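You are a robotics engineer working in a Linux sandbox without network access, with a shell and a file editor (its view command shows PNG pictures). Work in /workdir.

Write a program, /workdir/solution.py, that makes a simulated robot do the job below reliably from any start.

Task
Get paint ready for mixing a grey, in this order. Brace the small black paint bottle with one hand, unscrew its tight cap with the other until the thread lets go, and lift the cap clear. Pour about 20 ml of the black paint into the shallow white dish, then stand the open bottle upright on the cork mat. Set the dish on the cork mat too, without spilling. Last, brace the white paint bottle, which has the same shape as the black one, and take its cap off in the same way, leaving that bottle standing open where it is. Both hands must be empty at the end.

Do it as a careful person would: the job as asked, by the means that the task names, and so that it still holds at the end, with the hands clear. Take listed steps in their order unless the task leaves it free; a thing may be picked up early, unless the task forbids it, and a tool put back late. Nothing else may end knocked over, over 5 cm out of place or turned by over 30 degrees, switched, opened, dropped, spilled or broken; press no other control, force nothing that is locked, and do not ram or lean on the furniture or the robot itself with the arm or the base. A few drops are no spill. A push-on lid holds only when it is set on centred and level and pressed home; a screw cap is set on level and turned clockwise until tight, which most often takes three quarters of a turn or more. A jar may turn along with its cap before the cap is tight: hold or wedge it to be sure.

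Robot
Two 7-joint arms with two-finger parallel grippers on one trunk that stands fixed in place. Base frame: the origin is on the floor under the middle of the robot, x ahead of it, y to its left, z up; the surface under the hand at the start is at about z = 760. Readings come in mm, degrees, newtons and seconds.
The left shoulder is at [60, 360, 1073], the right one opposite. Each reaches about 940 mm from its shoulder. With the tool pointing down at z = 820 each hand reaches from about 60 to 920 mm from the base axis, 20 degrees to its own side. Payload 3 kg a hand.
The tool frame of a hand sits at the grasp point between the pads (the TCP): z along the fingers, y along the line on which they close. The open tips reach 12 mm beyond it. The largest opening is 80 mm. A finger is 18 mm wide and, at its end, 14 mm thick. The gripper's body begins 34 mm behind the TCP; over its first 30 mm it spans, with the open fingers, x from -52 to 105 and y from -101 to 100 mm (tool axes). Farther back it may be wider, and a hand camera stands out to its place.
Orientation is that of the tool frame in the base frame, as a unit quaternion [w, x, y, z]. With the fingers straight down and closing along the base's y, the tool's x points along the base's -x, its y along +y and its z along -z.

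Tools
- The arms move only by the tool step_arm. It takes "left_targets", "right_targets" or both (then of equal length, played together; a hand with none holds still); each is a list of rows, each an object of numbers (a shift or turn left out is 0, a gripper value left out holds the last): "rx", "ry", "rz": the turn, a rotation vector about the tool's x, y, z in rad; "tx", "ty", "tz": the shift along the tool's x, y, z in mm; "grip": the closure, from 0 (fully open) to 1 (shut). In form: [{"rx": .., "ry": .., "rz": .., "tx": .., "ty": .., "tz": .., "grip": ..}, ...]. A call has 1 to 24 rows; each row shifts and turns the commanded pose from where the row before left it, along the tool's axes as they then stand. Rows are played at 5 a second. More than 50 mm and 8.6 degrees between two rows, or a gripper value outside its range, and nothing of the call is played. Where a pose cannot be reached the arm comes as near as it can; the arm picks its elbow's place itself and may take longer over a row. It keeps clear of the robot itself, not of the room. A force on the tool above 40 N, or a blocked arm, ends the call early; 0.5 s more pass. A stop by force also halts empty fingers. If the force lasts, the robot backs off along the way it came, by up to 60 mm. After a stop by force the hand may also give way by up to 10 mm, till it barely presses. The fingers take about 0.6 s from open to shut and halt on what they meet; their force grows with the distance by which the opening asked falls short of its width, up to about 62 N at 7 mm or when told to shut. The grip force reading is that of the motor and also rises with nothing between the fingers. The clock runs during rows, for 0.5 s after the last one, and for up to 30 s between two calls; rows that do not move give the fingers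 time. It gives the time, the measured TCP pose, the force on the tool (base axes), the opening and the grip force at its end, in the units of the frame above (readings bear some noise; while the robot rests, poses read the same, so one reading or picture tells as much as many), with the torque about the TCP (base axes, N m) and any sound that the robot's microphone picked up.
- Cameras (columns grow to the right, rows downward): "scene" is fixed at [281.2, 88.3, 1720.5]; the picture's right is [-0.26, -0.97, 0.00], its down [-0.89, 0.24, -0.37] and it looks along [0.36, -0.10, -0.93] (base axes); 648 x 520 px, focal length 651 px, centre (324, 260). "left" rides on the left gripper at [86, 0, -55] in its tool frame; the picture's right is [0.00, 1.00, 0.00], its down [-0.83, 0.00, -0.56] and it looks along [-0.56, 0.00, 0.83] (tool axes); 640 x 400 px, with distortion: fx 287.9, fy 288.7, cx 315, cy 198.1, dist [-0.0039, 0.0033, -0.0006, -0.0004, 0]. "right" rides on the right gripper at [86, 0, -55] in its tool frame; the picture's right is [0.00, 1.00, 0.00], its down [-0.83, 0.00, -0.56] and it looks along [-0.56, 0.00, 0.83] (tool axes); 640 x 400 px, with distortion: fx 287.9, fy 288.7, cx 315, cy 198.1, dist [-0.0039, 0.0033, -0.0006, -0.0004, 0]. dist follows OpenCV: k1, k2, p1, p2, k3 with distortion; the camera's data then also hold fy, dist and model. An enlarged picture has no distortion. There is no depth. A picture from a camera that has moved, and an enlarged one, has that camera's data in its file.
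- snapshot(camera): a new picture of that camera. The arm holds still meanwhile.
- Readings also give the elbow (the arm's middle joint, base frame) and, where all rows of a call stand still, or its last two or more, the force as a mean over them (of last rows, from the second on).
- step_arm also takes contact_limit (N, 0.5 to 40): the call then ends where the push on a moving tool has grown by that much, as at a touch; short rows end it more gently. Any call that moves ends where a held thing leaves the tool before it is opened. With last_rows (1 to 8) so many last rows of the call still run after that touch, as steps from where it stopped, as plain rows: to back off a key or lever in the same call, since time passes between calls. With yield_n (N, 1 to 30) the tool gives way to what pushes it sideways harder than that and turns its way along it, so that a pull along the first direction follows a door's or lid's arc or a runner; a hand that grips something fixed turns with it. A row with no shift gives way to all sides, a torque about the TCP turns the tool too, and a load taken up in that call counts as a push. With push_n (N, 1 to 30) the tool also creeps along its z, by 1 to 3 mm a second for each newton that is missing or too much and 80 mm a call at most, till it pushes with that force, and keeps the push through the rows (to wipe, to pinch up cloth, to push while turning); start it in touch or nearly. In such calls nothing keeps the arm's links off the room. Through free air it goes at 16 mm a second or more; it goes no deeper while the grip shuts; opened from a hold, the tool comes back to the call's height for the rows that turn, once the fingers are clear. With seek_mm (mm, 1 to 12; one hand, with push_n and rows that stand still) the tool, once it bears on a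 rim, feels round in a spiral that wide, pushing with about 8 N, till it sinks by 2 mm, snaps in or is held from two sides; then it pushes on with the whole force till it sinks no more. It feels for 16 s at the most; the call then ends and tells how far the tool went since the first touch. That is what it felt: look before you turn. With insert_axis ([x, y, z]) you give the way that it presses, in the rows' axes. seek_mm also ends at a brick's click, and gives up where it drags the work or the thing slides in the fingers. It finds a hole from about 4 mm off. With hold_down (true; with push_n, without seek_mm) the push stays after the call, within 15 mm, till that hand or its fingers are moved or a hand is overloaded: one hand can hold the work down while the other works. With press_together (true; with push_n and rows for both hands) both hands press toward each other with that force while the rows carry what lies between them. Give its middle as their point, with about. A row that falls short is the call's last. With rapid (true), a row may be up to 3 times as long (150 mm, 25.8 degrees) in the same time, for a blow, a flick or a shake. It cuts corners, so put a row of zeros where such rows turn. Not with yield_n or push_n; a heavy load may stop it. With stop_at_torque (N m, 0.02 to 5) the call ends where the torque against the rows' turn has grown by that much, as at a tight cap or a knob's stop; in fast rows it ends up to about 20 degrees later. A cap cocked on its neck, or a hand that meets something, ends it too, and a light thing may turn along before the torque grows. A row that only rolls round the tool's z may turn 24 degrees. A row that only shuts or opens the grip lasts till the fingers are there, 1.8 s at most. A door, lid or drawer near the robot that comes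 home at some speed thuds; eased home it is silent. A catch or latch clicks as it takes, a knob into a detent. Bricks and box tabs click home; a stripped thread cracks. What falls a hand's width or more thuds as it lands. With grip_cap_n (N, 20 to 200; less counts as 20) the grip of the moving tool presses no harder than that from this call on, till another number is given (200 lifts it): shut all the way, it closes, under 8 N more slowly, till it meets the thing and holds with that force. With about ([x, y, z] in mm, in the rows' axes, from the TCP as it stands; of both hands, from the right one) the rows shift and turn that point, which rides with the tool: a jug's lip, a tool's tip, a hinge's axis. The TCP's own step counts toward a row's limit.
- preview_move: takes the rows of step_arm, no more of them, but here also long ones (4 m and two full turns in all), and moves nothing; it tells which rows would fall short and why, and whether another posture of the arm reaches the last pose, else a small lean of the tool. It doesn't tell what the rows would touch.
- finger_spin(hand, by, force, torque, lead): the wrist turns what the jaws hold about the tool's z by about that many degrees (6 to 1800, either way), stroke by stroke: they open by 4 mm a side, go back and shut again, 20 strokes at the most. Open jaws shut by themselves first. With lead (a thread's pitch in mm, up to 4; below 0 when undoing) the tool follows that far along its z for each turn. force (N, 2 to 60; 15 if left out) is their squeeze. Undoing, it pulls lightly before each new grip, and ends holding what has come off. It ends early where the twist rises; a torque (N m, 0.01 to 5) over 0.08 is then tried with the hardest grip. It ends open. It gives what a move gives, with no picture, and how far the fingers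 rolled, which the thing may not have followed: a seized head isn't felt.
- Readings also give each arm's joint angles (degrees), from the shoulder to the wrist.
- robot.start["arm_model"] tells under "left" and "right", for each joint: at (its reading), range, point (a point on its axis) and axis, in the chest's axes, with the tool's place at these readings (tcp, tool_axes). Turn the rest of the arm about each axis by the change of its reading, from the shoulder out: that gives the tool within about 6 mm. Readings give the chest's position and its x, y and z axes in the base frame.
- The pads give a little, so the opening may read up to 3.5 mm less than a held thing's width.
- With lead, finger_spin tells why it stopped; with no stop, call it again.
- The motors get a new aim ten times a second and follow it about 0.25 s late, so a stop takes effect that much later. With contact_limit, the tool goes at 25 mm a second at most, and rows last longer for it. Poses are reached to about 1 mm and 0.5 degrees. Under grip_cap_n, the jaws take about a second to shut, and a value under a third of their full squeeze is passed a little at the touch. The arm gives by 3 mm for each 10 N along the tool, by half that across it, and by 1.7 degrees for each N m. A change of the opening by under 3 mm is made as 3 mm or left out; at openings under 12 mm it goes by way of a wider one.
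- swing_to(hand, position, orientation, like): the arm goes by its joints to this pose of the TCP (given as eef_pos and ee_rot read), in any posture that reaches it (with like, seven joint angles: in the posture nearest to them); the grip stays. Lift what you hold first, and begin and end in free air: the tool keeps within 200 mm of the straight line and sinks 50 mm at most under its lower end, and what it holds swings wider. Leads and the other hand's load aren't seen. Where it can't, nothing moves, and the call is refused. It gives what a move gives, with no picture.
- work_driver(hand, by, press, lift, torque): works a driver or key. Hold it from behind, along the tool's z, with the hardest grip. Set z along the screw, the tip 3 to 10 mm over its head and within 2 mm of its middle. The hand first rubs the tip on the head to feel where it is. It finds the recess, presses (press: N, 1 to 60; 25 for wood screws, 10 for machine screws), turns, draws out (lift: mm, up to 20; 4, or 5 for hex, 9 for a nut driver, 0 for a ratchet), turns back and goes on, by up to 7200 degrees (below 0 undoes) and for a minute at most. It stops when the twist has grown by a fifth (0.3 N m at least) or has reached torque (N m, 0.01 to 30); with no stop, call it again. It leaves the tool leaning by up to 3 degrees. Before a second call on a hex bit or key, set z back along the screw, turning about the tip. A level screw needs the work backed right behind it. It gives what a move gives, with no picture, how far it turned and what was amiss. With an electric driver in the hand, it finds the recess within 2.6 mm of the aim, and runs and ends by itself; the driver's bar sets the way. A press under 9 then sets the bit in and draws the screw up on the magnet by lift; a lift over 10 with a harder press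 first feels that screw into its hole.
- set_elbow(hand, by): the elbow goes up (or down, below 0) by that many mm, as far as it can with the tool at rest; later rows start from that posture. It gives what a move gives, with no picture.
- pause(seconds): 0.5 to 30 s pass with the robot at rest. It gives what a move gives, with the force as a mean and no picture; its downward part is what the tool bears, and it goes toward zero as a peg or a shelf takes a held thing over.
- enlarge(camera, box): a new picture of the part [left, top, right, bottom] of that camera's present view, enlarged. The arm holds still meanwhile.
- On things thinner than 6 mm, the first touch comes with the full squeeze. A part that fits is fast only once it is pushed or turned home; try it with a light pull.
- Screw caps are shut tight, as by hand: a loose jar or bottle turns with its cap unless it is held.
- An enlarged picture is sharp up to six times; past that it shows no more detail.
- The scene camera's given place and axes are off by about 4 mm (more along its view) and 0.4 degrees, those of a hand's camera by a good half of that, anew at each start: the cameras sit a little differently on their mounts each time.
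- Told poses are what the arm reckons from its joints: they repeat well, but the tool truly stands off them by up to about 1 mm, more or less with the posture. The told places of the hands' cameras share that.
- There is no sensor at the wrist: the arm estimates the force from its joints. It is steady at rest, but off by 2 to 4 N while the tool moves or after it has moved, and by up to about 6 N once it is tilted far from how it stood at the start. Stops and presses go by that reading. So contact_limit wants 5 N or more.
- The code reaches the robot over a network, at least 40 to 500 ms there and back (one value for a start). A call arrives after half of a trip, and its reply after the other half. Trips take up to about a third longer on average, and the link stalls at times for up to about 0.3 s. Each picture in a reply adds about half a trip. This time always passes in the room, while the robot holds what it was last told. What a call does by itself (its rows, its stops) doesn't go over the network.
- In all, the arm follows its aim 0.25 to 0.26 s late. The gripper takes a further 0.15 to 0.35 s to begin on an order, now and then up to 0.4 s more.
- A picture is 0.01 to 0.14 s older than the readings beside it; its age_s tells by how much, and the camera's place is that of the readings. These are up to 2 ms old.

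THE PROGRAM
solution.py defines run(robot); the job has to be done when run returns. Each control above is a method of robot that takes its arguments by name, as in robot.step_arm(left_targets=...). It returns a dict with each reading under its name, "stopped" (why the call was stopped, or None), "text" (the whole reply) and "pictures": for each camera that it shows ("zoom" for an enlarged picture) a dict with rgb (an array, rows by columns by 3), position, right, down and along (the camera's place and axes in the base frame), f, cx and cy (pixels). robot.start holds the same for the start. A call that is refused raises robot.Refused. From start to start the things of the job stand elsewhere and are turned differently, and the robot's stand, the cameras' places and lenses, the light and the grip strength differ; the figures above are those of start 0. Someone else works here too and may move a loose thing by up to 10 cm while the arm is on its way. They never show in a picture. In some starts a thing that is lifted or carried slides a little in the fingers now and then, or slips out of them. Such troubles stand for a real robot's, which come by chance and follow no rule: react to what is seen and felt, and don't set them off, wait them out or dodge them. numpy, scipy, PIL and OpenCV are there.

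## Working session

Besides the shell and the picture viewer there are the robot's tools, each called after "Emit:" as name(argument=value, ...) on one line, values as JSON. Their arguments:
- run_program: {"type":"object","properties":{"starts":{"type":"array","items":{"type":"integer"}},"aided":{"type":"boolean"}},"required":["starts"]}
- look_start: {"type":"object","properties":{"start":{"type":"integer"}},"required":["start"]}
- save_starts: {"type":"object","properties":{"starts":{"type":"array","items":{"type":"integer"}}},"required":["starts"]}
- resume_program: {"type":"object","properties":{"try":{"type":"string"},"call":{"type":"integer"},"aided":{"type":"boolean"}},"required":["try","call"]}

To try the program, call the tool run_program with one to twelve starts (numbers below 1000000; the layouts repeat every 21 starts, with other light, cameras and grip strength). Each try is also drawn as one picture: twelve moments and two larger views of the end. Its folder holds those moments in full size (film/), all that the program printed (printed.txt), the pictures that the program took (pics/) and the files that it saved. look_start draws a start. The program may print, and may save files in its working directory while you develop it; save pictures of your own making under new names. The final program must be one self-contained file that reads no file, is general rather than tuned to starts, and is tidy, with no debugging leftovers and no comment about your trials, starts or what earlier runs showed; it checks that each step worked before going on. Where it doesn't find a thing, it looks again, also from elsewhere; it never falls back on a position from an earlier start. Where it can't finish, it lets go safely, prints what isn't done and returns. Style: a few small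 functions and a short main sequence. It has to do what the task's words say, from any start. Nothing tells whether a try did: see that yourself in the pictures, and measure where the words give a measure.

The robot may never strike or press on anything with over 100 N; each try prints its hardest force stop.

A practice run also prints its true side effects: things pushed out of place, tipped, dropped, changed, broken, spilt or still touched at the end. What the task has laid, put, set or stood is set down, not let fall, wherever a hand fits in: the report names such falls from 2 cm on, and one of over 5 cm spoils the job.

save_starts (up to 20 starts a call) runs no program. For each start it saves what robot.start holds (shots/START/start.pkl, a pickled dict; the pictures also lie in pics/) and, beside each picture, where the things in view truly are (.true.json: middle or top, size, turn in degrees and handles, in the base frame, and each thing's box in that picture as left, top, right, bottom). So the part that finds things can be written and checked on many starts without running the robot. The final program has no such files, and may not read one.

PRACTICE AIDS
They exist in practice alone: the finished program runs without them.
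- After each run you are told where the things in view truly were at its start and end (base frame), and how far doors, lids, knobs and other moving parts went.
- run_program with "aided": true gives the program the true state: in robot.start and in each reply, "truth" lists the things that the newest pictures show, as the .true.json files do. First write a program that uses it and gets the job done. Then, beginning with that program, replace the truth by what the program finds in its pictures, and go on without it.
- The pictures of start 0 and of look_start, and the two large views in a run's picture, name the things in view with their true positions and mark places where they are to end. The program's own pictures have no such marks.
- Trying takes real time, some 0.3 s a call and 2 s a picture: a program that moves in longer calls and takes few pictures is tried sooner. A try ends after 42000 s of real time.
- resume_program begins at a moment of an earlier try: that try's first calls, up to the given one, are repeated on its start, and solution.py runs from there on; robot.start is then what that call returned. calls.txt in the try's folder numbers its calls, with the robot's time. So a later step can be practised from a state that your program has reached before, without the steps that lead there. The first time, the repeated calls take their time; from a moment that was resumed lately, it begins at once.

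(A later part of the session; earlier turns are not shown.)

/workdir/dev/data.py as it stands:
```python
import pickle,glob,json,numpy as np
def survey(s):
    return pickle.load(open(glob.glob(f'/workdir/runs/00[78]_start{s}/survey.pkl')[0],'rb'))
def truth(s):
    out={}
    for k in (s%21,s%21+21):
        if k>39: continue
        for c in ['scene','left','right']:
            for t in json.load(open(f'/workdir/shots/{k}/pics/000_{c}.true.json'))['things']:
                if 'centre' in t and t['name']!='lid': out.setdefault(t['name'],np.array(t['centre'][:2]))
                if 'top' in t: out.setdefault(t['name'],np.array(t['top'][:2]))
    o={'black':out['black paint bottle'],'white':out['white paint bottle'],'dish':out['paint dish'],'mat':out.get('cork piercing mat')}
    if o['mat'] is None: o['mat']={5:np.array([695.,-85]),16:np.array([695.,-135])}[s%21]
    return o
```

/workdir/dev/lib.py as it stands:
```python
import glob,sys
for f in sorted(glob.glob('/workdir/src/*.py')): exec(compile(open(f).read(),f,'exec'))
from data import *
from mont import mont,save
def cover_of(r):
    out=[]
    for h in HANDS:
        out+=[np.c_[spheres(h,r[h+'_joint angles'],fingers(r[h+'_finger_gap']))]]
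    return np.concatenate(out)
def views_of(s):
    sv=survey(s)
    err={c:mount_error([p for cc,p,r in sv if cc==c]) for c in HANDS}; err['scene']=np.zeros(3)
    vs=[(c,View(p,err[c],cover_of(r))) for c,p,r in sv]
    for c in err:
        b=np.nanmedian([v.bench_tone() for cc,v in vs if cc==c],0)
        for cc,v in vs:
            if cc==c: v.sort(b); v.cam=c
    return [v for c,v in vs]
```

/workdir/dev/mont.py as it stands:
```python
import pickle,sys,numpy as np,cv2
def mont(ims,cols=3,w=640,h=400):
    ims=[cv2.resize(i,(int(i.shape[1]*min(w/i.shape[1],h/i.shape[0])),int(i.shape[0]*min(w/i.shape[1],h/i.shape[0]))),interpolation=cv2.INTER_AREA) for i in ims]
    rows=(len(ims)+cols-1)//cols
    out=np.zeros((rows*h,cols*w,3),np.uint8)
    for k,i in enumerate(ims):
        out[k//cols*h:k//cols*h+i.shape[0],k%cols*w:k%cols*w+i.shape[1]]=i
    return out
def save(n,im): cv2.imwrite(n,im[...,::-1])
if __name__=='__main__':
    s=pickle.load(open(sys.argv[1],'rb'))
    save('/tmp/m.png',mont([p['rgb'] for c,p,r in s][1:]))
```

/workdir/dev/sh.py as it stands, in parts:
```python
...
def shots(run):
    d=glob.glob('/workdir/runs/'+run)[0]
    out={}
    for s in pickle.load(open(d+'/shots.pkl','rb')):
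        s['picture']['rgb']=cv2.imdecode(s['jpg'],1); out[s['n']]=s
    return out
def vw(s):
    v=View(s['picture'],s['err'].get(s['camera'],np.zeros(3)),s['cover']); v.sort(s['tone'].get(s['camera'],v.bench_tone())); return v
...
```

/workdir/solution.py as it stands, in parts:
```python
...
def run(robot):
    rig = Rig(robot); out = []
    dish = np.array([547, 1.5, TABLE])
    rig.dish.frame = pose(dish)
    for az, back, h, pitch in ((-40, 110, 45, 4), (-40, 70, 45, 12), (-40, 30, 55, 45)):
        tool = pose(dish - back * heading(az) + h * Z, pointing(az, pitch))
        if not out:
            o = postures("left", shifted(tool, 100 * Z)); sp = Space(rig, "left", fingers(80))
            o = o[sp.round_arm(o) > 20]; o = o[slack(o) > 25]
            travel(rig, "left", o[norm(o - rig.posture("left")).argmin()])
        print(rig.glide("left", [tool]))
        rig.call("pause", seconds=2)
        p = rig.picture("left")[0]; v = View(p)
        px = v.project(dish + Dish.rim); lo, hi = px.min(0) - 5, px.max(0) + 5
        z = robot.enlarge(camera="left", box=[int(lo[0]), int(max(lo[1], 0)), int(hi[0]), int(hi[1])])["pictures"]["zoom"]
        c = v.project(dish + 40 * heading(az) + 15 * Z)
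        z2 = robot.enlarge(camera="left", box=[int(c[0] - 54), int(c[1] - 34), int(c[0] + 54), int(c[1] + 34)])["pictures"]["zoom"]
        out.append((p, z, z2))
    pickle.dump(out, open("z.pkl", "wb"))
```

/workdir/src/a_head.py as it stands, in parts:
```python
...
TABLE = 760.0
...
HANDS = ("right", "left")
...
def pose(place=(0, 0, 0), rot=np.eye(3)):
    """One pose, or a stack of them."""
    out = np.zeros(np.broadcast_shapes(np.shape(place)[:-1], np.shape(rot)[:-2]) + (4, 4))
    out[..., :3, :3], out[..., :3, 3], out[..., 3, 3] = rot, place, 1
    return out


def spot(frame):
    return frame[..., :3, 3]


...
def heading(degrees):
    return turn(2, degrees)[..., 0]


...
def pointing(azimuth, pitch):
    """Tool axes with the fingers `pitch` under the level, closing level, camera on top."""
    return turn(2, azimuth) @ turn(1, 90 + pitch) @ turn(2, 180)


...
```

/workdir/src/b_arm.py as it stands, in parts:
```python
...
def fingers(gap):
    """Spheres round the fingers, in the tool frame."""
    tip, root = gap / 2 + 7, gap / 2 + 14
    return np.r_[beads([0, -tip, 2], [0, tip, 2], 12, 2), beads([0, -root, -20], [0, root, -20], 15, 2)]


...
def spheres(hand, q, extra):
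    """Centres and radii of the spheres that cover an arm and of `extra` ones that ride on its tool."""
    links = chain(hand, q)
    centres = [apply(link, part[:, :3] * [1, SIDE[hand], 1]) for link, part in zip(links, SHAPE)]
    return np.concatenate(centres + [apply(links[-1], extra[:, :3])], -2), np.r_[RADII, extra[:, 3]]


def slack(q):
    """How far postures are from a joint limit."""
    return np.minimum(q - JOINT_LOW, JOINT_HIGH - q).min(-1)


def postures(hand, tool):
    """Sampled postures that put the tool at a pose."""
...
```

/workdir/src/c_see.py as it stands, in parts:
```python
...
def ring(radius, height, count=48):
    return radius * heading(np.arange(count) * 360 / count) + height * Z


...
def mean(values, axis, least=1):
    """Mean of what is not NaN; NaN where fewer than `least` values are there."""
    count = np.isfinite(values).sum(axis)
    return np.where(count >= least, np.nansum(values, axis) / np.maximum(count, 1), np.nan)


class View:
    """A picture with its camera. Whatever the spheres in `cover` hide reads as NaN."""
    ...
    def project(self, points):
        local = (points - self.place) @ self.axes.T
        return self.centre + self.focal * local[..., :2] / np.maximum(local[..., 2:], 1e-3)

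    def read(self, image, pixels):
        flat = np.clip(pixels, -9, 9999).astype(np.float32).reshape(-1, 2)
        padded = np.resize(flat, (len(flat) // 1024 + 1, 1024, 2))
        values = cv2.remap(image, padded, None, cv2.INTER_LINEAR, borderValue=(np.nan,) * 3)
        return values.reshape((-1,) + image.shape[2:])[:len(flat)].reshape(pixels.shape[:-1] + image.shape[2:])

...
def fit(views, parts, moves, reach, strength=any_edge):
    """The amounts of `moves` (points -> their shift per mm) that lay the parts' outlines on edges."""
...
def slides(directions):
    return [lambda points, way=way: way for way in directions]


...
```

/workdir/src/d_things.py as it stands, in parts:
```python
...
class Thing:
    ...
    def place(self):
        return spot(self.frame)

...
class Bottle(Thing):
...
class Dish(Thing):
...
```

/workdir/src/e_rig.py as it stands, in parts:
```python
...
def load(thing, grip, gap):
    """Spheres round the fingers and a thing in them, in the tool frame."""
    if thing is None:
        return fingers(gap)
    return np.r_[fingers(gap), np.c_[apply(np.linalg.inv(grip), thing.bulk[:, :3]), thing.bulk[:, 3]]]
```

Emit:
resume_program(try="009_start16", call=157)

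```text
start 16: the program crashed; ended at 226 s after 0 calls; force stops 0; side effects: none; picture: runs/010_start16/film.png
truly, at the start (base frame, mm): black paint bottle middle [457.0, 144.0, 808.0], turned -137.0 degrees; paint dish middle [547.0, 2.0, 773.0], turned 156.0 degrees; cork piercing mat top [695.0, -135.0, 768.0], turned 90.0 degrees; white paint bottle middle [590.0, -327.0, 808.0], turned 99.0 degrees; lid middle [590.0, -327.0, 852.0], turned 99.0 degrees; lid middle [457.0, 144.0, 852.0], turned -137.0 degrees; punch lever middle [693.0, 30.0, 826.0], turned to -0.0 degrees (shut 0.0, open 24.0); blank tag middle [735.0, -450.0, 761.0], turned 90.0 degrees; water spray trigger middle [700.0, -689.0, 940.0], turned to -0.0 degrees (shut 0.0, open 20.0); black lacing cord middle [660.0, 196.0, 761.0]; lid middle [821.0, -236.0, 818.0], turned -120.0 degrees; awl middle [718.0, 158.0, 767.0], turned -93.0 degrees; binder clip handle middle [758.0, -536.0, 775.0], turned to -0.0 degrees (shut 0.0, open 32.0); mask cut-out middle [695.0, 295.0, 761.0], turned -180.0 degrees; sponge middle [700.0, -600.0, 776.0]; binder clip middle [760.0, -540.0, 768.0], turned 120.0 degrees
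truly, at the end (base frame, mm): black paint bottle middle [678.0, -200.0, 816.0], turned -129.0 degrees; paint dish middle [547.0, 2.0, 773.0], turned 156.0 degrees; cork piercing mat top [695.0, -135.0, 768.0], turned 90.0 degrees; white paint bottle middle [590.0, -327.0, 808.0], turned 99.0 degrees; lid middle [590.0, -327.0, 852.0], turned 99.0 degrees; marker pen cap middle [442.0, 638.0, 877.0], turned 90.0 degrees; marker pen cap middle [427.0, 652.0, 877.0], turned 90.0 degrees; marker pen middle [442.0, 638.0, 827.0], turned 90.0 degrees; marker pen middle [427.0, 652.0, 827.0], turned 90.0 degrees; pen pot middle [450.0, 660.0, 809.0], turned 90.0 degrees; ball of twine middle [580.0, 650.0, 795.0], turned 90.0 degrees; lid middle [527.0, 196.0, 768.0], turned 179.0 degrees; masking tape middle [590.0, -660.0, 773.0], turned 90.0 degrees; mask cut-out middle [695.0, 295.0, 761.0], turned -180.0 degrees; sponge middle [700.0, -600.0, 776.0]; blank tag middle [735.0, -450.0, 761.0], turned 90.0 degrees
truly, parts that move: punch lever turns from 0 (shut) to 24 (open) degrees: -0 at the start, -0 to -0 on the way, -0 at the end; water spray trigger turns from 0 (shut) to 20 (open) degrees: -0 at the start, -0 to -0 on the way, -0 at the end; binder clip handle turns from 0 (shut) to 32 (open) degrees: -0 at the start, -0 to -0 on the way, -0 at the end; punch pin slides from 0 (shut) to 6 (open) mm: -0 at the start, -0 to -0 on the way, -0 at the end
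Traceback (most recent call last):
  File "solution.py", line 1214, in run
    travel(rig, "left", o[norm(o - rig.posture("left")).argmin()])
                          ~~~~~~~~~~~~~~~~~~~~~~~~~~~~~~~~~~~~^^
ValueError: attempt to get argmin of an empty sequence
```

```bash
cd /workdir/dev; cat > t3.py <<'E'
from lib import *
dish=np.array([547,1.5,TABLE])
for hand in HANDS:
  for az in range(-130,131,15):
    r=[]
    for back,h,pitch in ((110,60,6),(70,60,14),(30,60,45)):
        o=postures(hand,pose(dish-back*heading(az)+h*Z,pointing(az,pitch)))
        if len(o):
            c,rad=spheres(hand,o,fingers(80)); o=o[((c[...,2]-rad)[:,:-4].min(1)>TABLE+10)&(slack(o)>20)]
        r.append(len(o))
    print(hand,az,r,end='; ')
E
python t3.py
```

```text
right -130 [0, 0, 0]; right -115 [0, 0, 0]; right -100 [0, 0, 0]; right -85 [0, 0, 0]; right -70 [0, 0, 0]; right -55 [0, 0, 0]; right -40 [0, 0, 0]; right -25 [0, 0, 0]; right -10 [0, 0, 0]; right 5 [0, 0, 0]; right 20 [0, 0, 0]; right 35 [0, 0, 0]; right 50 [0, 0, 0]; right 65 [0, 0, 0]; right 80 [0, 0, 0]; right 95 [0, 0, 0]; right 110 [0, 0, 0]; right 125 [0, 0, 0]; left -130 [0, 0, 0]; left -115 [0, 0, 0]; left -100 [0, 0, 0]; left -85 [0, 0, 0]; left -70 [0, 0, 0]; left -55 [0, 0, 0]; left -40 [0, 0, 0]; left -25 [0, 0, 0]; left -10 [0, 0, 0]; left 5 [0, 0, 0]; left 20 [0, 0, 0]; left 35 [0, 0, 0]; left 50 [0, 0, 0]; left 65 [0, 0, 0]; left 80 [0, 0, 0]; left 95 [0, 0, 0]; left 110 [0, 0, 0]; left 125 [0, 0, 0]; 
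```

```bash
cd /workdir/dev; sed -i 's/\[:,:-4\]/[:,7:-4]/' t3.py; python t3.py
```

```text
right -130 [0, 0, 0]; right -115 [0, 0, 11]; right -100 [0, 0, 16]; right -85 [0, 0, 18]; right -70 [0, 7, 22]; right -55 [7, 11, 27]; right -40 [10, 19, 34]; right -25 [18, 23, 48]; right -10 [14, 18, 76]; right 5 [8, 27, 32]; right 20 [0, 5, 23]; right 35 [0, 0, 18]; right 50 [0, 0, 37]; right 65 [9, 20, 52]; right 80 [16, 15, 34]; right 95 [21, 22, 26]; right 110 [13, 16, 24]; right 125 [9, 12, 23]; left -130 [7, 12, 22]; left -115 [11, 14, 25]; left -100 [17, 19, 25]; left -85 [19, 18, 29]; left -70 [7, 18, 57]; left -55 [4, 15, 41]; left -40 [0, 0, 26]; left -25 [0, 0, 20]; left -10 [6, 28, 29]; left 5 [12, 13, 83]; left 20 [19, 25, 59]; left 35 [14, 21, 37]; left 50 [8, 14, 29]; left 65 [4, 8, 24]; left 80 [0, 0, 21]; left 95 [0, 0, 18]; left 110 [0, 0, 14]; left 125 [0, 0, 0]; 
```

```bash
cd /workdir; sed -i 's/((-40, 110, 45, 4), (-40, 70, 45, 12), (-40, 30, 55, 45))/((15, 110, 60, 6), (15, 70, 60, 14), (15, 30, 60, 45))/; s/o = o\[slack(o) > 25\]/o = o[slack(o) > 20]/' solution.py
```

```text
(no output)
```

Emit:
resume_program(try="009_start16", call=157)

```text
start 16: the program ran to its end; ended at 249 s after 17 calls; force stops 0; side effects: none; picture: runs/011_start16/film.png
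truly, at the start (base frame, mm): black paint bottle middle [457.0, 144.0, 808.0], turned -137.0 degrees; paint dish middle [547.0, 2.0, 773.0], turned 156.0 degrees; cork piercing mat top [695.0, -135.0, 768.0], turned 90.0 degrees; white paint bottle middle [590.0, -327.0, 808.0], turned 99.0 degrees; lid middle [590.0, -327.0, 852.0], turned 99.0 degrees; lid middle [457.0, 144.0, 852.0], turned -137.0 degrees; punch lever middle [693.0, 30.0, 826.0], turned to -0.0 degrees (shut 0.0, open 24.0); blank tag middle [735.0, -450.0, 761.0], turned 90.0 degrees; water spray trigger middle [700.0, -689.0, 940.0], turned to -0.0 degrees (shut 0.0, open 20.0); black lacing cord middle [660.0, 196.0, 761.0]; lid middle [821.0, -236.0, 818.0], turned -120.0 degrees; awl middle [718.0, 158.0, 767.0], turned -93.0 degrees; binder clip handle middle [758.0, -536.0, 775.0], turned to -0.0 degrees (shut 0.0, open 32.0); mask cut-out middle [695.0, 295.0, 761.0], turned -180.0 degrees; sponge middle [700.0, -600.0, 776.0]; binder clip middle [760.0, -540.0, 768.0], turned 120.0 degrees
truly, at the end (base frame, mm): black paint bottle middle [678.0, -200.0, 816.0], turned -129.0 degrees; paint dish middle [547.0, 2.0, 773.0], turned 156.0 degrees; cork piercing mat top [695.0, -135.0, 768.0], turned 90.0 degrees; white paint bottle middle [590.0, -327.0, 808.0], turned 99.0 degrees; punch lever middle [693.0, 30.0, 826.0], turned to -0.0 degrees (shut 0.0, open 24.0); lever punch middle [702.0, 30.0, 782.0], turned 90.0 degrees; lid middle [527.0, 196.0, 768.0], turned 179.0 degrees; cork piercing mat middle [695.0, -135.0, 764.0], turned 90.0 degrees; black lacing cord middle [660.0, 196.0, 761.0]; awl middle [718.0, 158.0, 767.0], turned -93.0 degrees; lid middle [590.0, -327.0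, 852.0], turned 99.0 degrees; mask cut-out middle [695.0, 295.0, 761.0], turned -180.0 degrees; long eyelash yarn middle [843.0, 180.0, 761.0]; lid middle [821.0, -236.0, 818.0], turned -120.0 degrees; medium jar middle [821.0, -236.0, 790.0], turned -120.0 degrees; brick stencil middle [863.0, -208.0, 760.0], its own corners [[916.0, -260.0, 760.0], [937.0, -210.0, 760.0], [810.0, -156.0, 760.0], [789.0, -206.0, 760.0]], 100% lying open
truly, parts that move: punch lever turns from 0 (shut) to 24 (open) degrees: -0 at the start, -0 to -0 on the way, -0 at the end; water spray trigger turns from 0 (shut) to 20 (open) degrees: -0 at the start, -0 to -0 on the way, -0 at the end; binder clip handle turns from 0 (shut) to 32 (open) degrees: -0 at the start, -0 to -0 on the way, -0 at the end; punch pin slides from 0 (shut) to 6 (open) mm: -0 at the start, -0 to -0 on the way, -0 at the end
None
None
None
```

```bash
cd /workdir/dev; python - <<'E'
from mont import *
d=pickle.load(open('/workdir/runs/011_start16/z.pkl','rb'))
print([[p['rgb'].shape for p in x] for x in d])
g=lambda im:(255*(im/255)**.7).astype(np.uint8)
save('/tmp/m.png',mont([g(x[k]['rgb']) for x in d for k in (1,2)],2,700,440))
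E
```

```text
[[(400, 640, 3), (397, 640, 3), (397, 640, 3)], [(400, 640, 3), (397, 640, 3), (397, 640, 3)], [(400, 640, 3), (397, 640, 3), (397, 640, 3)]]
```

View /tmp/m.png

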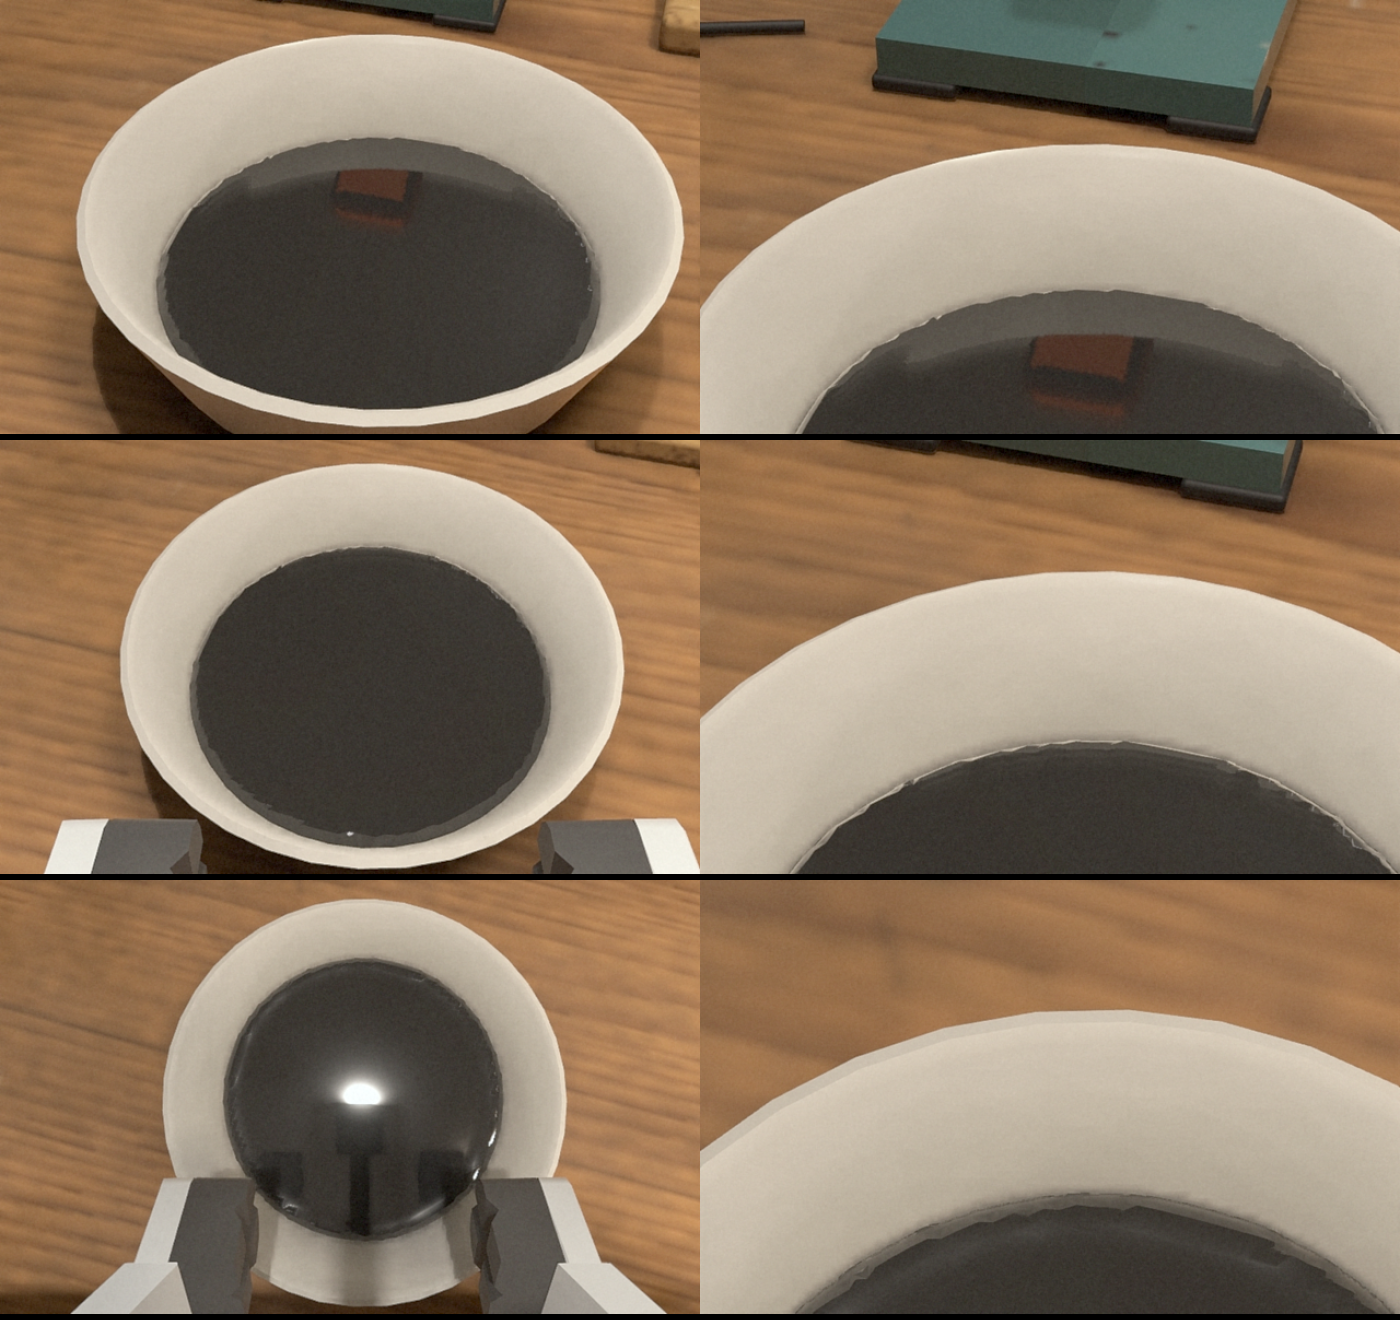

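```bash
cd /workdir/dev; cat > t4.py <<'E'
from sh import *
S=shots('009*'); ims=[]
def unwrap(v,place,lab):
    for reach in (4,1): place=place+fit([v],[place+Dish.rim],slides(np.eye(3)),reach)
    d=np.arange(-6,22,.1)
    wall=np.stack([ring(33.5+(.5*k if k>0 else k),5.7+max(k,0),360) for k in d])
    im=np.nan_to_num(v.read(v.rgb,v.project(place+wall)))
    im=(255*(im/255)**.6).astype(np.uint8)[::-1]; im=cv2.resize(im,(520,280))
    for k in (0,5,10): im[279-int((k+6)*10),::6]=(0,255,0)
    cv2.putText(im,'%s %s'%(lab,place.round(1)),(5,20),0,.6,(0,255,255),2); ims.append(im); return place
err=S[146]['err']['left']
d=pickle.load(open('/workdir/runs/011_start16/z.pkl','rb'))
for k,x in enumerate(d):
    v=View(x[1],err); p=unwrap(v,np.array([547,1.5,TABLE]),'z%d'%k)
    if k==0:
        im=(255*(x[1]['rgb']/255)**.5).astype(np.uint8); im=cv2.resize(im,None,fx=2,fy=2,interpolation=cv2.INTER_CUBIC)
        for lev,c in((4,(255,0,0)),(5.5,(0,255,0))):
            for px in v.project(p+ring(43.3,2*(5.7+lev)-25,90)): cv2.circle(im,tuple((2*px+.5).round().astype(int)),1,c,-1)
        save('/tmp/m2.png',im[200:520,300:1100])
for n in (146,160,164,168):
    for m in (n,n+1,n+2):
        if m in S and S[m]['camera']==('right' if n==146 else 'left'): unwrap(vw(S[m]),spot(S[m]['frames']['dish']),m); break
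im=mont(ims,3,524,284); m2=cv2.imread('/tmp/m2.png')[...,::-1]; im=np.r_[im,np.zeros((40,im.shape[1],3),np.uint8)]; im[-320:,600:1400]=m2
save('/tmp/m.png',im)
E
python t4.py
```

```text
(no output)
```

View /tmp/m.png

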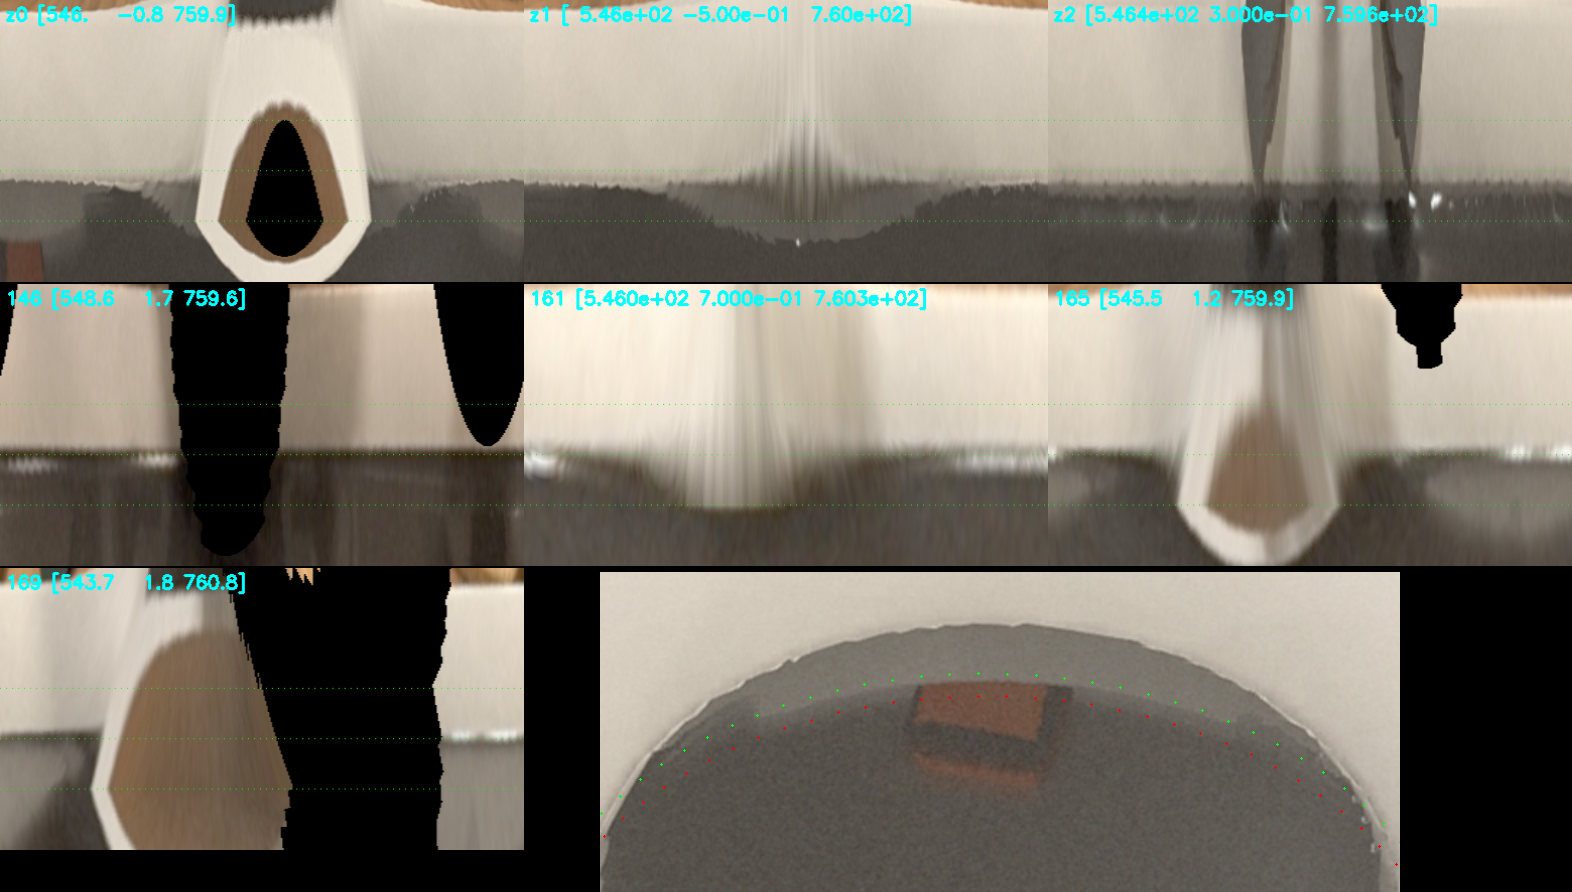

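```bash
cd /workdir/dev; cat > t5.py <<'E'
from sh import *
S=shots('009*'); ims=[]
for n in (165,169,175):
    s=S[n]; v=vw(s); place=spot(s['frames']['dish']) if n<172 else spot(s['aim']['left']@np.linalg.inv(s['grip']['left']))
    for reach in (4,1): place=place+fit([v],[place+Dish.rim],slides(np.eye(3)),reach)
    print(n,s['camera'],place,v.place-place)
    im=(255*np.clip(s['picture']['rgb']/200,0,1)**.6).astype(np.uint8); K=3; im=cv2.resize(im,None,fx=K,fy=K,interpolation=cv2.INTER_CUBIC)
    im=cv2.undistort(im,np.array([[v.focal[0]*K,0,v.centre[0]*K+1],[0,v.focal[1]*K,v.centre[1]*K+1],[0,0,1]]),np.array(s['picture']['dist']))
    for lev,c in((4,(255,0,0)),(5.5,(0,255,0))):
        for px in v.project(place+ring(43.3,2*(5.7+lev)-25,90)): cv2.circle(im,tuple((K*px+1).round().astype(int)),1,c,-1)
    P=v.project(place+Dish.rim)*K
    for px in P: cv2.circle(im,tuple((px+1).round().astype(int)),1,(0,0,255),-1)
    lo=np.maximum(P.min(0)-10,0).astype(int); hi=(P.max(0)+10).astype(int); ims.append(im[lo[1]:hi[1],lo[0]:hi[0]])
save('/tmp/m.png',mont(ims,2,800,600))
E
python t5.py
```

```text
165 left [545.45833333   1.25       759.91666667] [-95.50511268  70.00596071 116.66589943]
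169 left [543.6875   1.8125 760.75  ] [-78.23413463  72.74459656  74.43148434]
175 left [697.51692144 -85.89278534 781.55208333] [-90.5901125   64.49264648  71.03623599]
```

View /tmp/m.png

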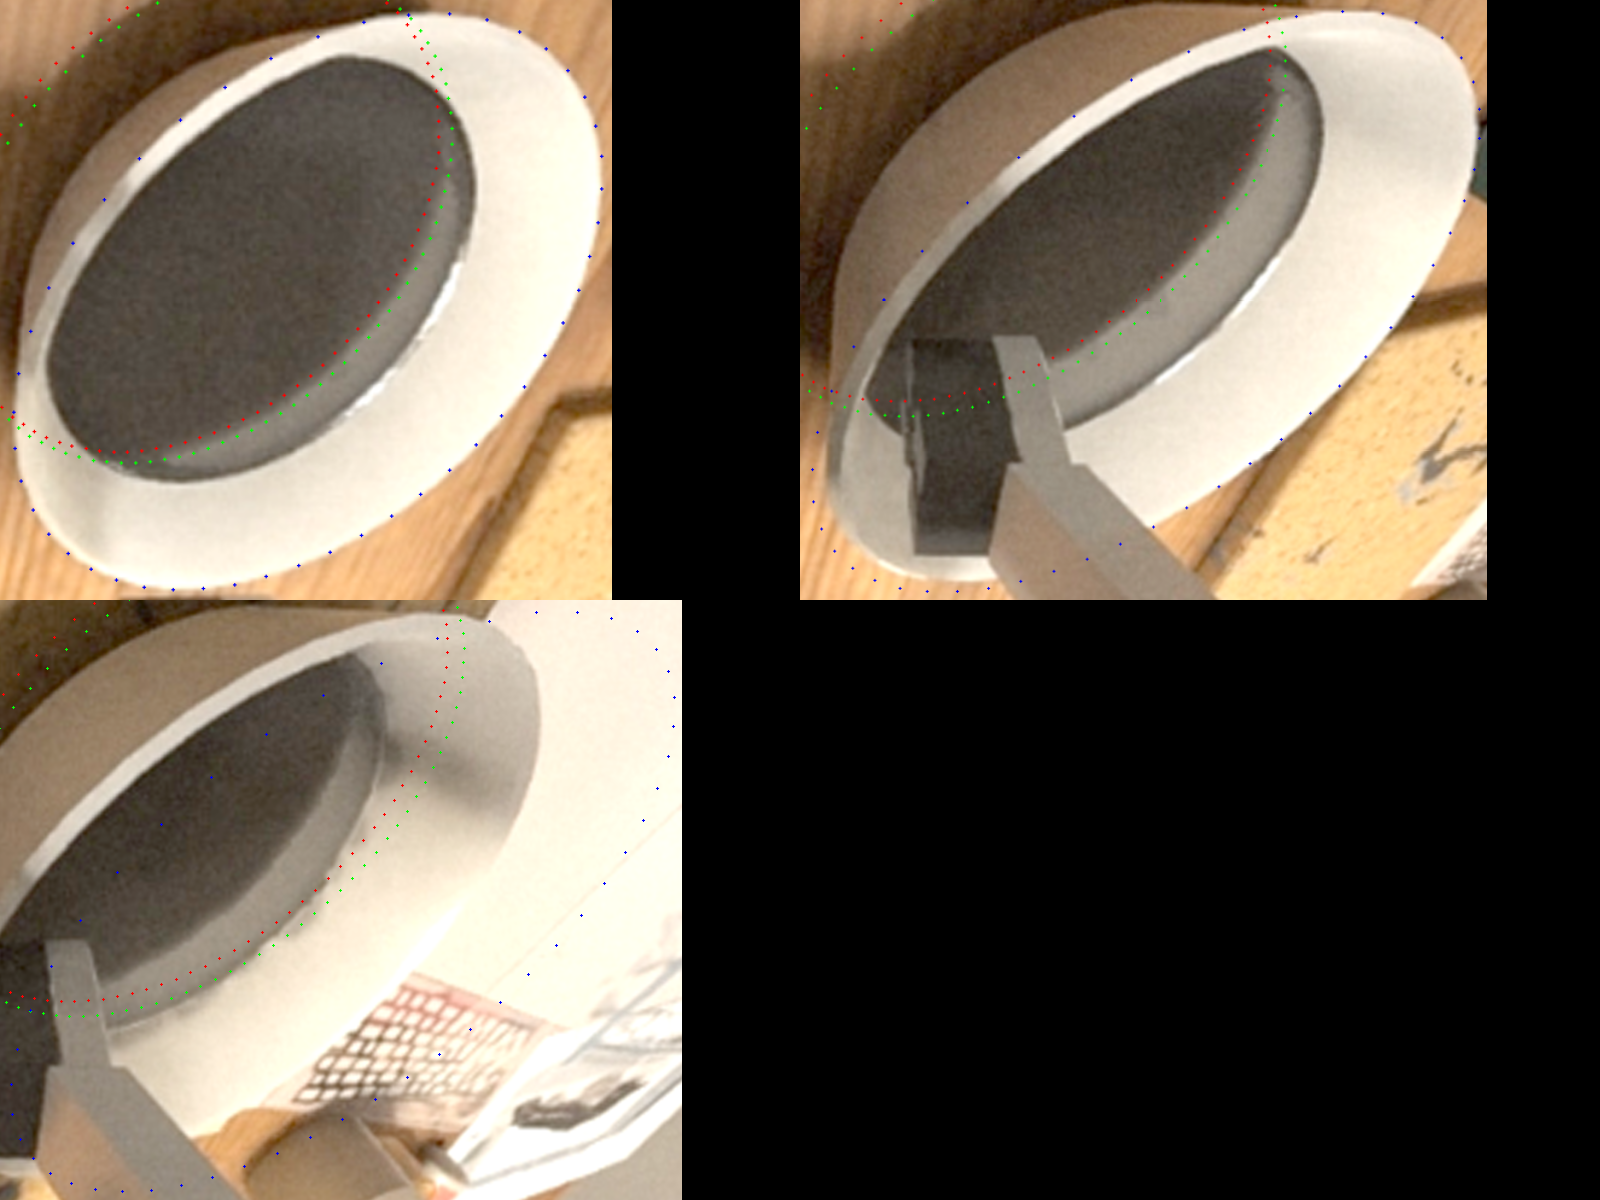

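```bash
cd /workdir/dev; cat > t6.py <<'E'
from sh import *
def prof(v,place):
    for reach in (4,1): place=place+fit([v],[place+Dish.rim],slides(np.eye(3)),reach)
    d=np.arange(0,12.01,.25)
    wall=np.stack([ring(33.5+.5*k,5.7+k,96) for k in d],1)
    w=v.read(v.rgb,v.project(place+wall)).mean(-1); w=w[np.isfinite(w).all(1)]
    white=np.median(w[:,-12:],1)[:,None]
    return '%3d n%2d '%(np.median(white),len(w))+' '.join('%2d'%min(99,100*x) for x in np.median(w/white,0)[:33])
print(' '*12+' '.join('%2s'%(k//4 if k%4==0 else '') for k in range(33)))
S=shots('009*')
for n in (77,89,101,105,109,113,115,117,119,125,131,133,135,137,139,141,143,146): print('%3d'%n,prof(vw(S[n]),spot(S[n]['frames']['dish'])))
D='/workdir/runs/006_start16/'; err=np.array([-2,-.27,-1.09])
for t in (85,90,95,100):
    p,r=pickle.load(open(D+'L%03d.pkl'%t,'rb'))
    print('%3d'%t,prof(View(p,err,np.c_[spheres('left',r['left_joint angles'],load(Bottle('b'),Bottle.grips[0],33))]),np.array([544.6,-2.6,TABLE])))
E
python t6.py
```

```text
             0           1           2           3           4           5           6           7           8
 77 188 n56 99 94 90 87 86 85 86 86 87 87 88 88 89 90 90 91 91 92 92 93 93 94 94 95 95 95 96 96 96 97 97 97 97
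 89 160 n68 99 96 91 89 87 87 87 88 89 89 90 91 91 92 92 93 93 94 94 94 95 95 96 96 96 97 97 97 97 97 98 98 98
101 127 n67 99 99 95 91 90 90 90 91 91 92 92 92 93 93 94 95 95 96 96 96 96 97 97 97 98 98 98 98 99 98 98 98 98
105 128 n60 99 99 95 92 90 90 90 91 91 92 92 93 93 93 94 95 95 96 96 96 97 97 98 98 98 98 98 99 99 99 99 99 99
109 118 n59 99 97 94 92 90 89 90 90 91 92 92 92 93 94 95 96 96 96 97 97 97 97 98 98 98 98 98 98 98 98 99 99 99
113  91 n59 99 97 92 90 90 90 90 91 91 92 93 93 95 95 95 96 97 97 98 97 98 98 98 98 99 99 99 99 99 99 99 99 99
115  68 n58 99 94 88 86 86 86 86 87 87 87 88 89 90 91 92 92 92 92 93 93 94 94 95 95 96 96 96 96 96 96 96 97 97
117  60 n58 94 88 85 83 83 83 84 84 84 85 85 86 86 87 88 88 89 90 91 90 91 91 92 92 93 93 93 94 94 95 95 96 96
119  58 n58 92 85 81 82 82 81 82 83 83 83 83 85 86 87 87 88 89 89 89 90 91 92 91 93 93 94 94 94 95 95 95 95 96
125  50 n58 64 63 62 61 61 64 66 69 73 76 76 76 78 80 82 83 82 83 85 86 87 88 89 90 90 90 90 92 93 93 94 95 96
131  54 n59 44 43 42 41 42 44 44 49 54 61 65 69 71 75 76 78 79 81 82 84 85 85 88 88 89 89 89 91 92 92 93 93 95
133  51 n59 42 42 41 41 42 43 43 49 56 61 66 69 72 75 77 79 80 82 83 83 85 86 86 87 89 89 90 91 93 93 94 95 95
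135  46 n59 50 54 50 48 47 46 46 48 50 53 56 64 67 71 74 76 78 80 82 83 83 85 86 85 86 87 88 89 91 91 91 92 93
137  44 n59 38 40 40 41 43 47 48 50 51 53 55 55 60 65 70 75 77 79 81 83 84 86 88 88 88 88 89 90 92 92 93 94 94
139  44 n60 38 39 39 40 42 46 48 49 51 52 54 55 60 65 70 73 76 79 80 82 83 85 86 87 88 89 89 89 91 92 93 94 95
141  43 n60 42 42 43 47 51 55 59 58 58 60 64 66 66 68 68 71 74 77 78 80 82 84 85 86 87 88 90 90 91 92 94 94 94
143  45 n60 37 38 39 38 38 41 42 44 49 51 54 57 56 56 55 58 65 73 79 83 84 86 85 86 87 88 89 90 90 91 92 92 94
146 132 n62 19 19 19 19 19 19 19 19 19 19 19 20 20 21 22 22 21 19 17 15 16 27 45 67 84 93 95 95 94 94 94 95 96
 85 201 n52 97 92 88 86 86 87 87 87 87 88 88 89 90 90 91 91 91 92 92 92 93 93 94 94 94 94 94 95 95 96 97 97 97
 90 152 n54 88 84 80 79 80 80 80 81 81 82 83 84 85 86 86 87 88 89 89 90 90 91 91 92 92 93 94 94 95 95 95 96 96
 95 128 n56 19 19 20 22 23 25 28 30 31 31 31 33 42 56 71 76 77 79 81 82 84 85 87 88 89 90 90 91 92 93 93 94 95
100 126 n58 18 18 18 18 18 18 19 18 19 18 18 19 21 21 21 24 28 34 37 37 37 39 52 66 74 78 81 85 88 90 92 93 94
```

```bash
cd /workdir/runs/009_start16; cut -c1-130 log.txt | grep -v "swing_to" | tail -n +151 | head -40
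```

```text
[198 284s] look  white bottle {'bl': [678.4, -200.0, 768.0], 'wh': [586.8, -329.1, 760.0], 'di': [691.9, -89.7, 768.0], 'co': [694
[199 287s]    step_arm l 1   [587.1, -329.0, 813.0] F [2.5, 0.2, -2.6] gap 79.7 q [51.0, 73.0, 12.0, 58.0, -132.0, 50.0, -44.0]  
[200 289s]    step_arm l 3  1.0 [587.1, -329.0, 813.0] F [2.4, 0.0, -2.6] gap 33.8 q [51.0, 73.0, 12.0, 58.0, -132.0, 50.0, -44.0]
[200 289s] take white bottle   cpu 0.4
[201 291s]    step_arm r 3  0.525 [470.7, -433.6, 1116.3] F [-1.6, 0.2, 0.1] gap 38.5 q [-2.0, -11.0, -17.0, 123.0, 19.0, 91.0, -2
[203 296s]    step_arm r 6   [595.8, -349.5, 896.9] F [-1.1, 0.9, 1.0] gap 38.5 q [9.0, 22.0, -16.0, 117.0, 35.0, 65.0, 36.0]  
[204 297s]    step_arm r 5   [586.8, -328.9, 858.3] F [-1.2, 1.0, 0.8] gap 38.5 q [10.0, 24.0, -14.0, 119.0, 38.0, 59.0, 35.0]  
[205 299s]    step_arm r 3  1.0 [587.5, -328.3, 858.3] F [1.2, 2.4, 0.3] gap 22.5 q [10.0, 24.0, -14.0, 119.0, 38.0, 59.0, 35.0]  
[206 302s]    step_arm r 12   [588.4, -329.1, 859.4] F [4.3, 3.8, -1.6] gap 22.5 q [16.0, 30.0, -10.0, 108.0, -5.0, 71.0, -16.0]  
[207 304s]    step_arm r 3  0.525 [587.3, -329.4, 859.3] F [1.4, 0.8, 0.6] gap 37.4 q [16.0, 30.0, -10.0, 108.0, -5.0, 72.0, -17.0
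[208 307s]    step_arm r 12   [587.1, -329.2, 859.3] F [-0.6, 0.5, -0.1] gap 37.4 q [10.0, 24.0, -14.0, 119.0, 38.0, 60.0, 35.0]  
[209 309s]    step_arm r 3  1.0 [587.8, -328.6, 859.4] F [2.8, 1.4, 0.5] gap 22.3 q [10.0, 24.0, -14.0, 119.0, 37.0, 60.0, 35.0]  
[210 312s]    step_arm r 12   [588.4, -329.5, 860.5] F [3.5, 2.6, -1.2] gap 22.3 q [16.0, 30.0, -10.0, 108.0, -5.0, 71.0, -17.0]  
[211 315s]    step_arm r 3  0.525 [588.4, -329.3, 860.7] F [1.5, 0.8, 0.3] gap 38.3 q [16.0, 30.0, -10.0, 108.0, -5.0, 71.0, -17.0
[212 318s]    step_arm r 12   [587.8, -329.5, 860.4] F [-0.6, 0.8, -0.8] gap 38.3 q [10.0, 24.0, -14.0, 119.0, 38.0, 60.0, 35.0]  
[213 320s]    step_arm r 3  1.0 [588.5, -329.1, 860.5] F [2.0, 1.9, -1.0] gap 22.5 q [10.0, 24.0, -14.0, 119.0, 38.0, 60.0, 35.0] 
[214 323s]    step_arm r 12   [589.0, -328.9, 861.8] F [4.0, 4.2, -1.6] gap 22.5 q [16.0, 30.0, -10.0, 108.0, -5.0, 71.0, -17.0]  
[215 326s]    step_arm r 3  0.525 [588.5, -328.9, 862.3] F [1.8, 0.8, -1.2] gap 37.4 q [16.0, 30.0, -10.0, 108.0, -5.0, 71.0, -17.
[216 329s]    step_arm r 12   [588.4, -330.1, 861.1] F [-1.0, 0.7, 0.1] gap 37.4 q [10.0, 24.0, -14.0, 119.0, 37.0, 60.0, 35.0]  
[217 331s]    step_arm r 3  1.0 [588.8, -329.8, 861.4] F [1.2, 1.6, 0.7] gap 22.5 q [10.0, 24.0, -14.0, 119.0, 37.0, 60.0, 35.0]  
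[218 334s]    step_arm r 12   [589.0, -328.9, 861.6] F [2.3, 4.0, -0.1] gap 22.3 q [16.0, 30.0, -10.0, 108.0, -5.0, 71.0, -17.0]  
[219 337s]    step_arm r 10 {'contact_limit': 9}  [588.0, -329.9, 875.9] F [-0.2, 0.3, -0.4] gap 22.3 q [16.0, 28.0, -10.0, 108.0,
[220 340s]    step_arm r 9   [672.7, -360.5, 898.5] F [-0.1, 1.6, -0.4] gap 22.3 q [7.0, 41.0, -13.0, 83.0, 16.0, 87.0, 10.0]  
[220 340s] unscrew cap    cpu 0.1
[220 340s] plan cap to_side (15, 'right pitch 60 cost 565 [[671.0, -360.0, 884.0, 160.0], [671.0, -360.0, 884.0, 160.0], [601.0, -
[220 340s] take cap   cpu 0.0
[221 343s]    step_arm r 12   [532.0, -458.7, 792.1] F [2.1, 2.0, -1.4] gap 22.3 q [2.0, 33.0, -18.0, 117.0, 22.0, 62.0, 5.0]  
[222 346s]    step_arm r 13 {'contact_limit': 6}  [532.2, -458.3, 775.3] F [-1.5, 0.4, 0.0] gap 22.3 q [2.0, 35.0, -17.0, 117.0, 2
[222 346s] lower   cpu 0.0
[223 348s]    step_arm r 3  0.525 [532.2, -458.3, 775.4] F [-1.2, 0.4, -0.2] gap 38.3 q [2.0, 35.0, -17.0, 117.0, 23.0, 61.0, 4.0]
[223 348s] let_go   cpu 0.0
[224 350s]    step_arm r 8   [549.9, -471.6, 904.5] F [-1.0, 1.0, -0.8] gap 38.3 q [2.0, 22.0, -20.0, 113.0, 17.0, 76.0, 9.0]  
[226 354s]    step_arm l 3  0.0 [587.1, -328.9, 813.1] F [4.7, 0.8, -2.1] gap 79.9 q [51.0, 73.0, 12.0, 58.0, -132.0, 50.0, -44.0]
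[226 354s] let_go   cpu 0.0
[227 357s]    step_arm l 9   [530.0, -308.4, 933.1] F [3.4, 0.0, -1.6] gap 79.9 q [51.0, 48.0, 13.0, 86.0, -127.0, 55.0, -43.0]  
```

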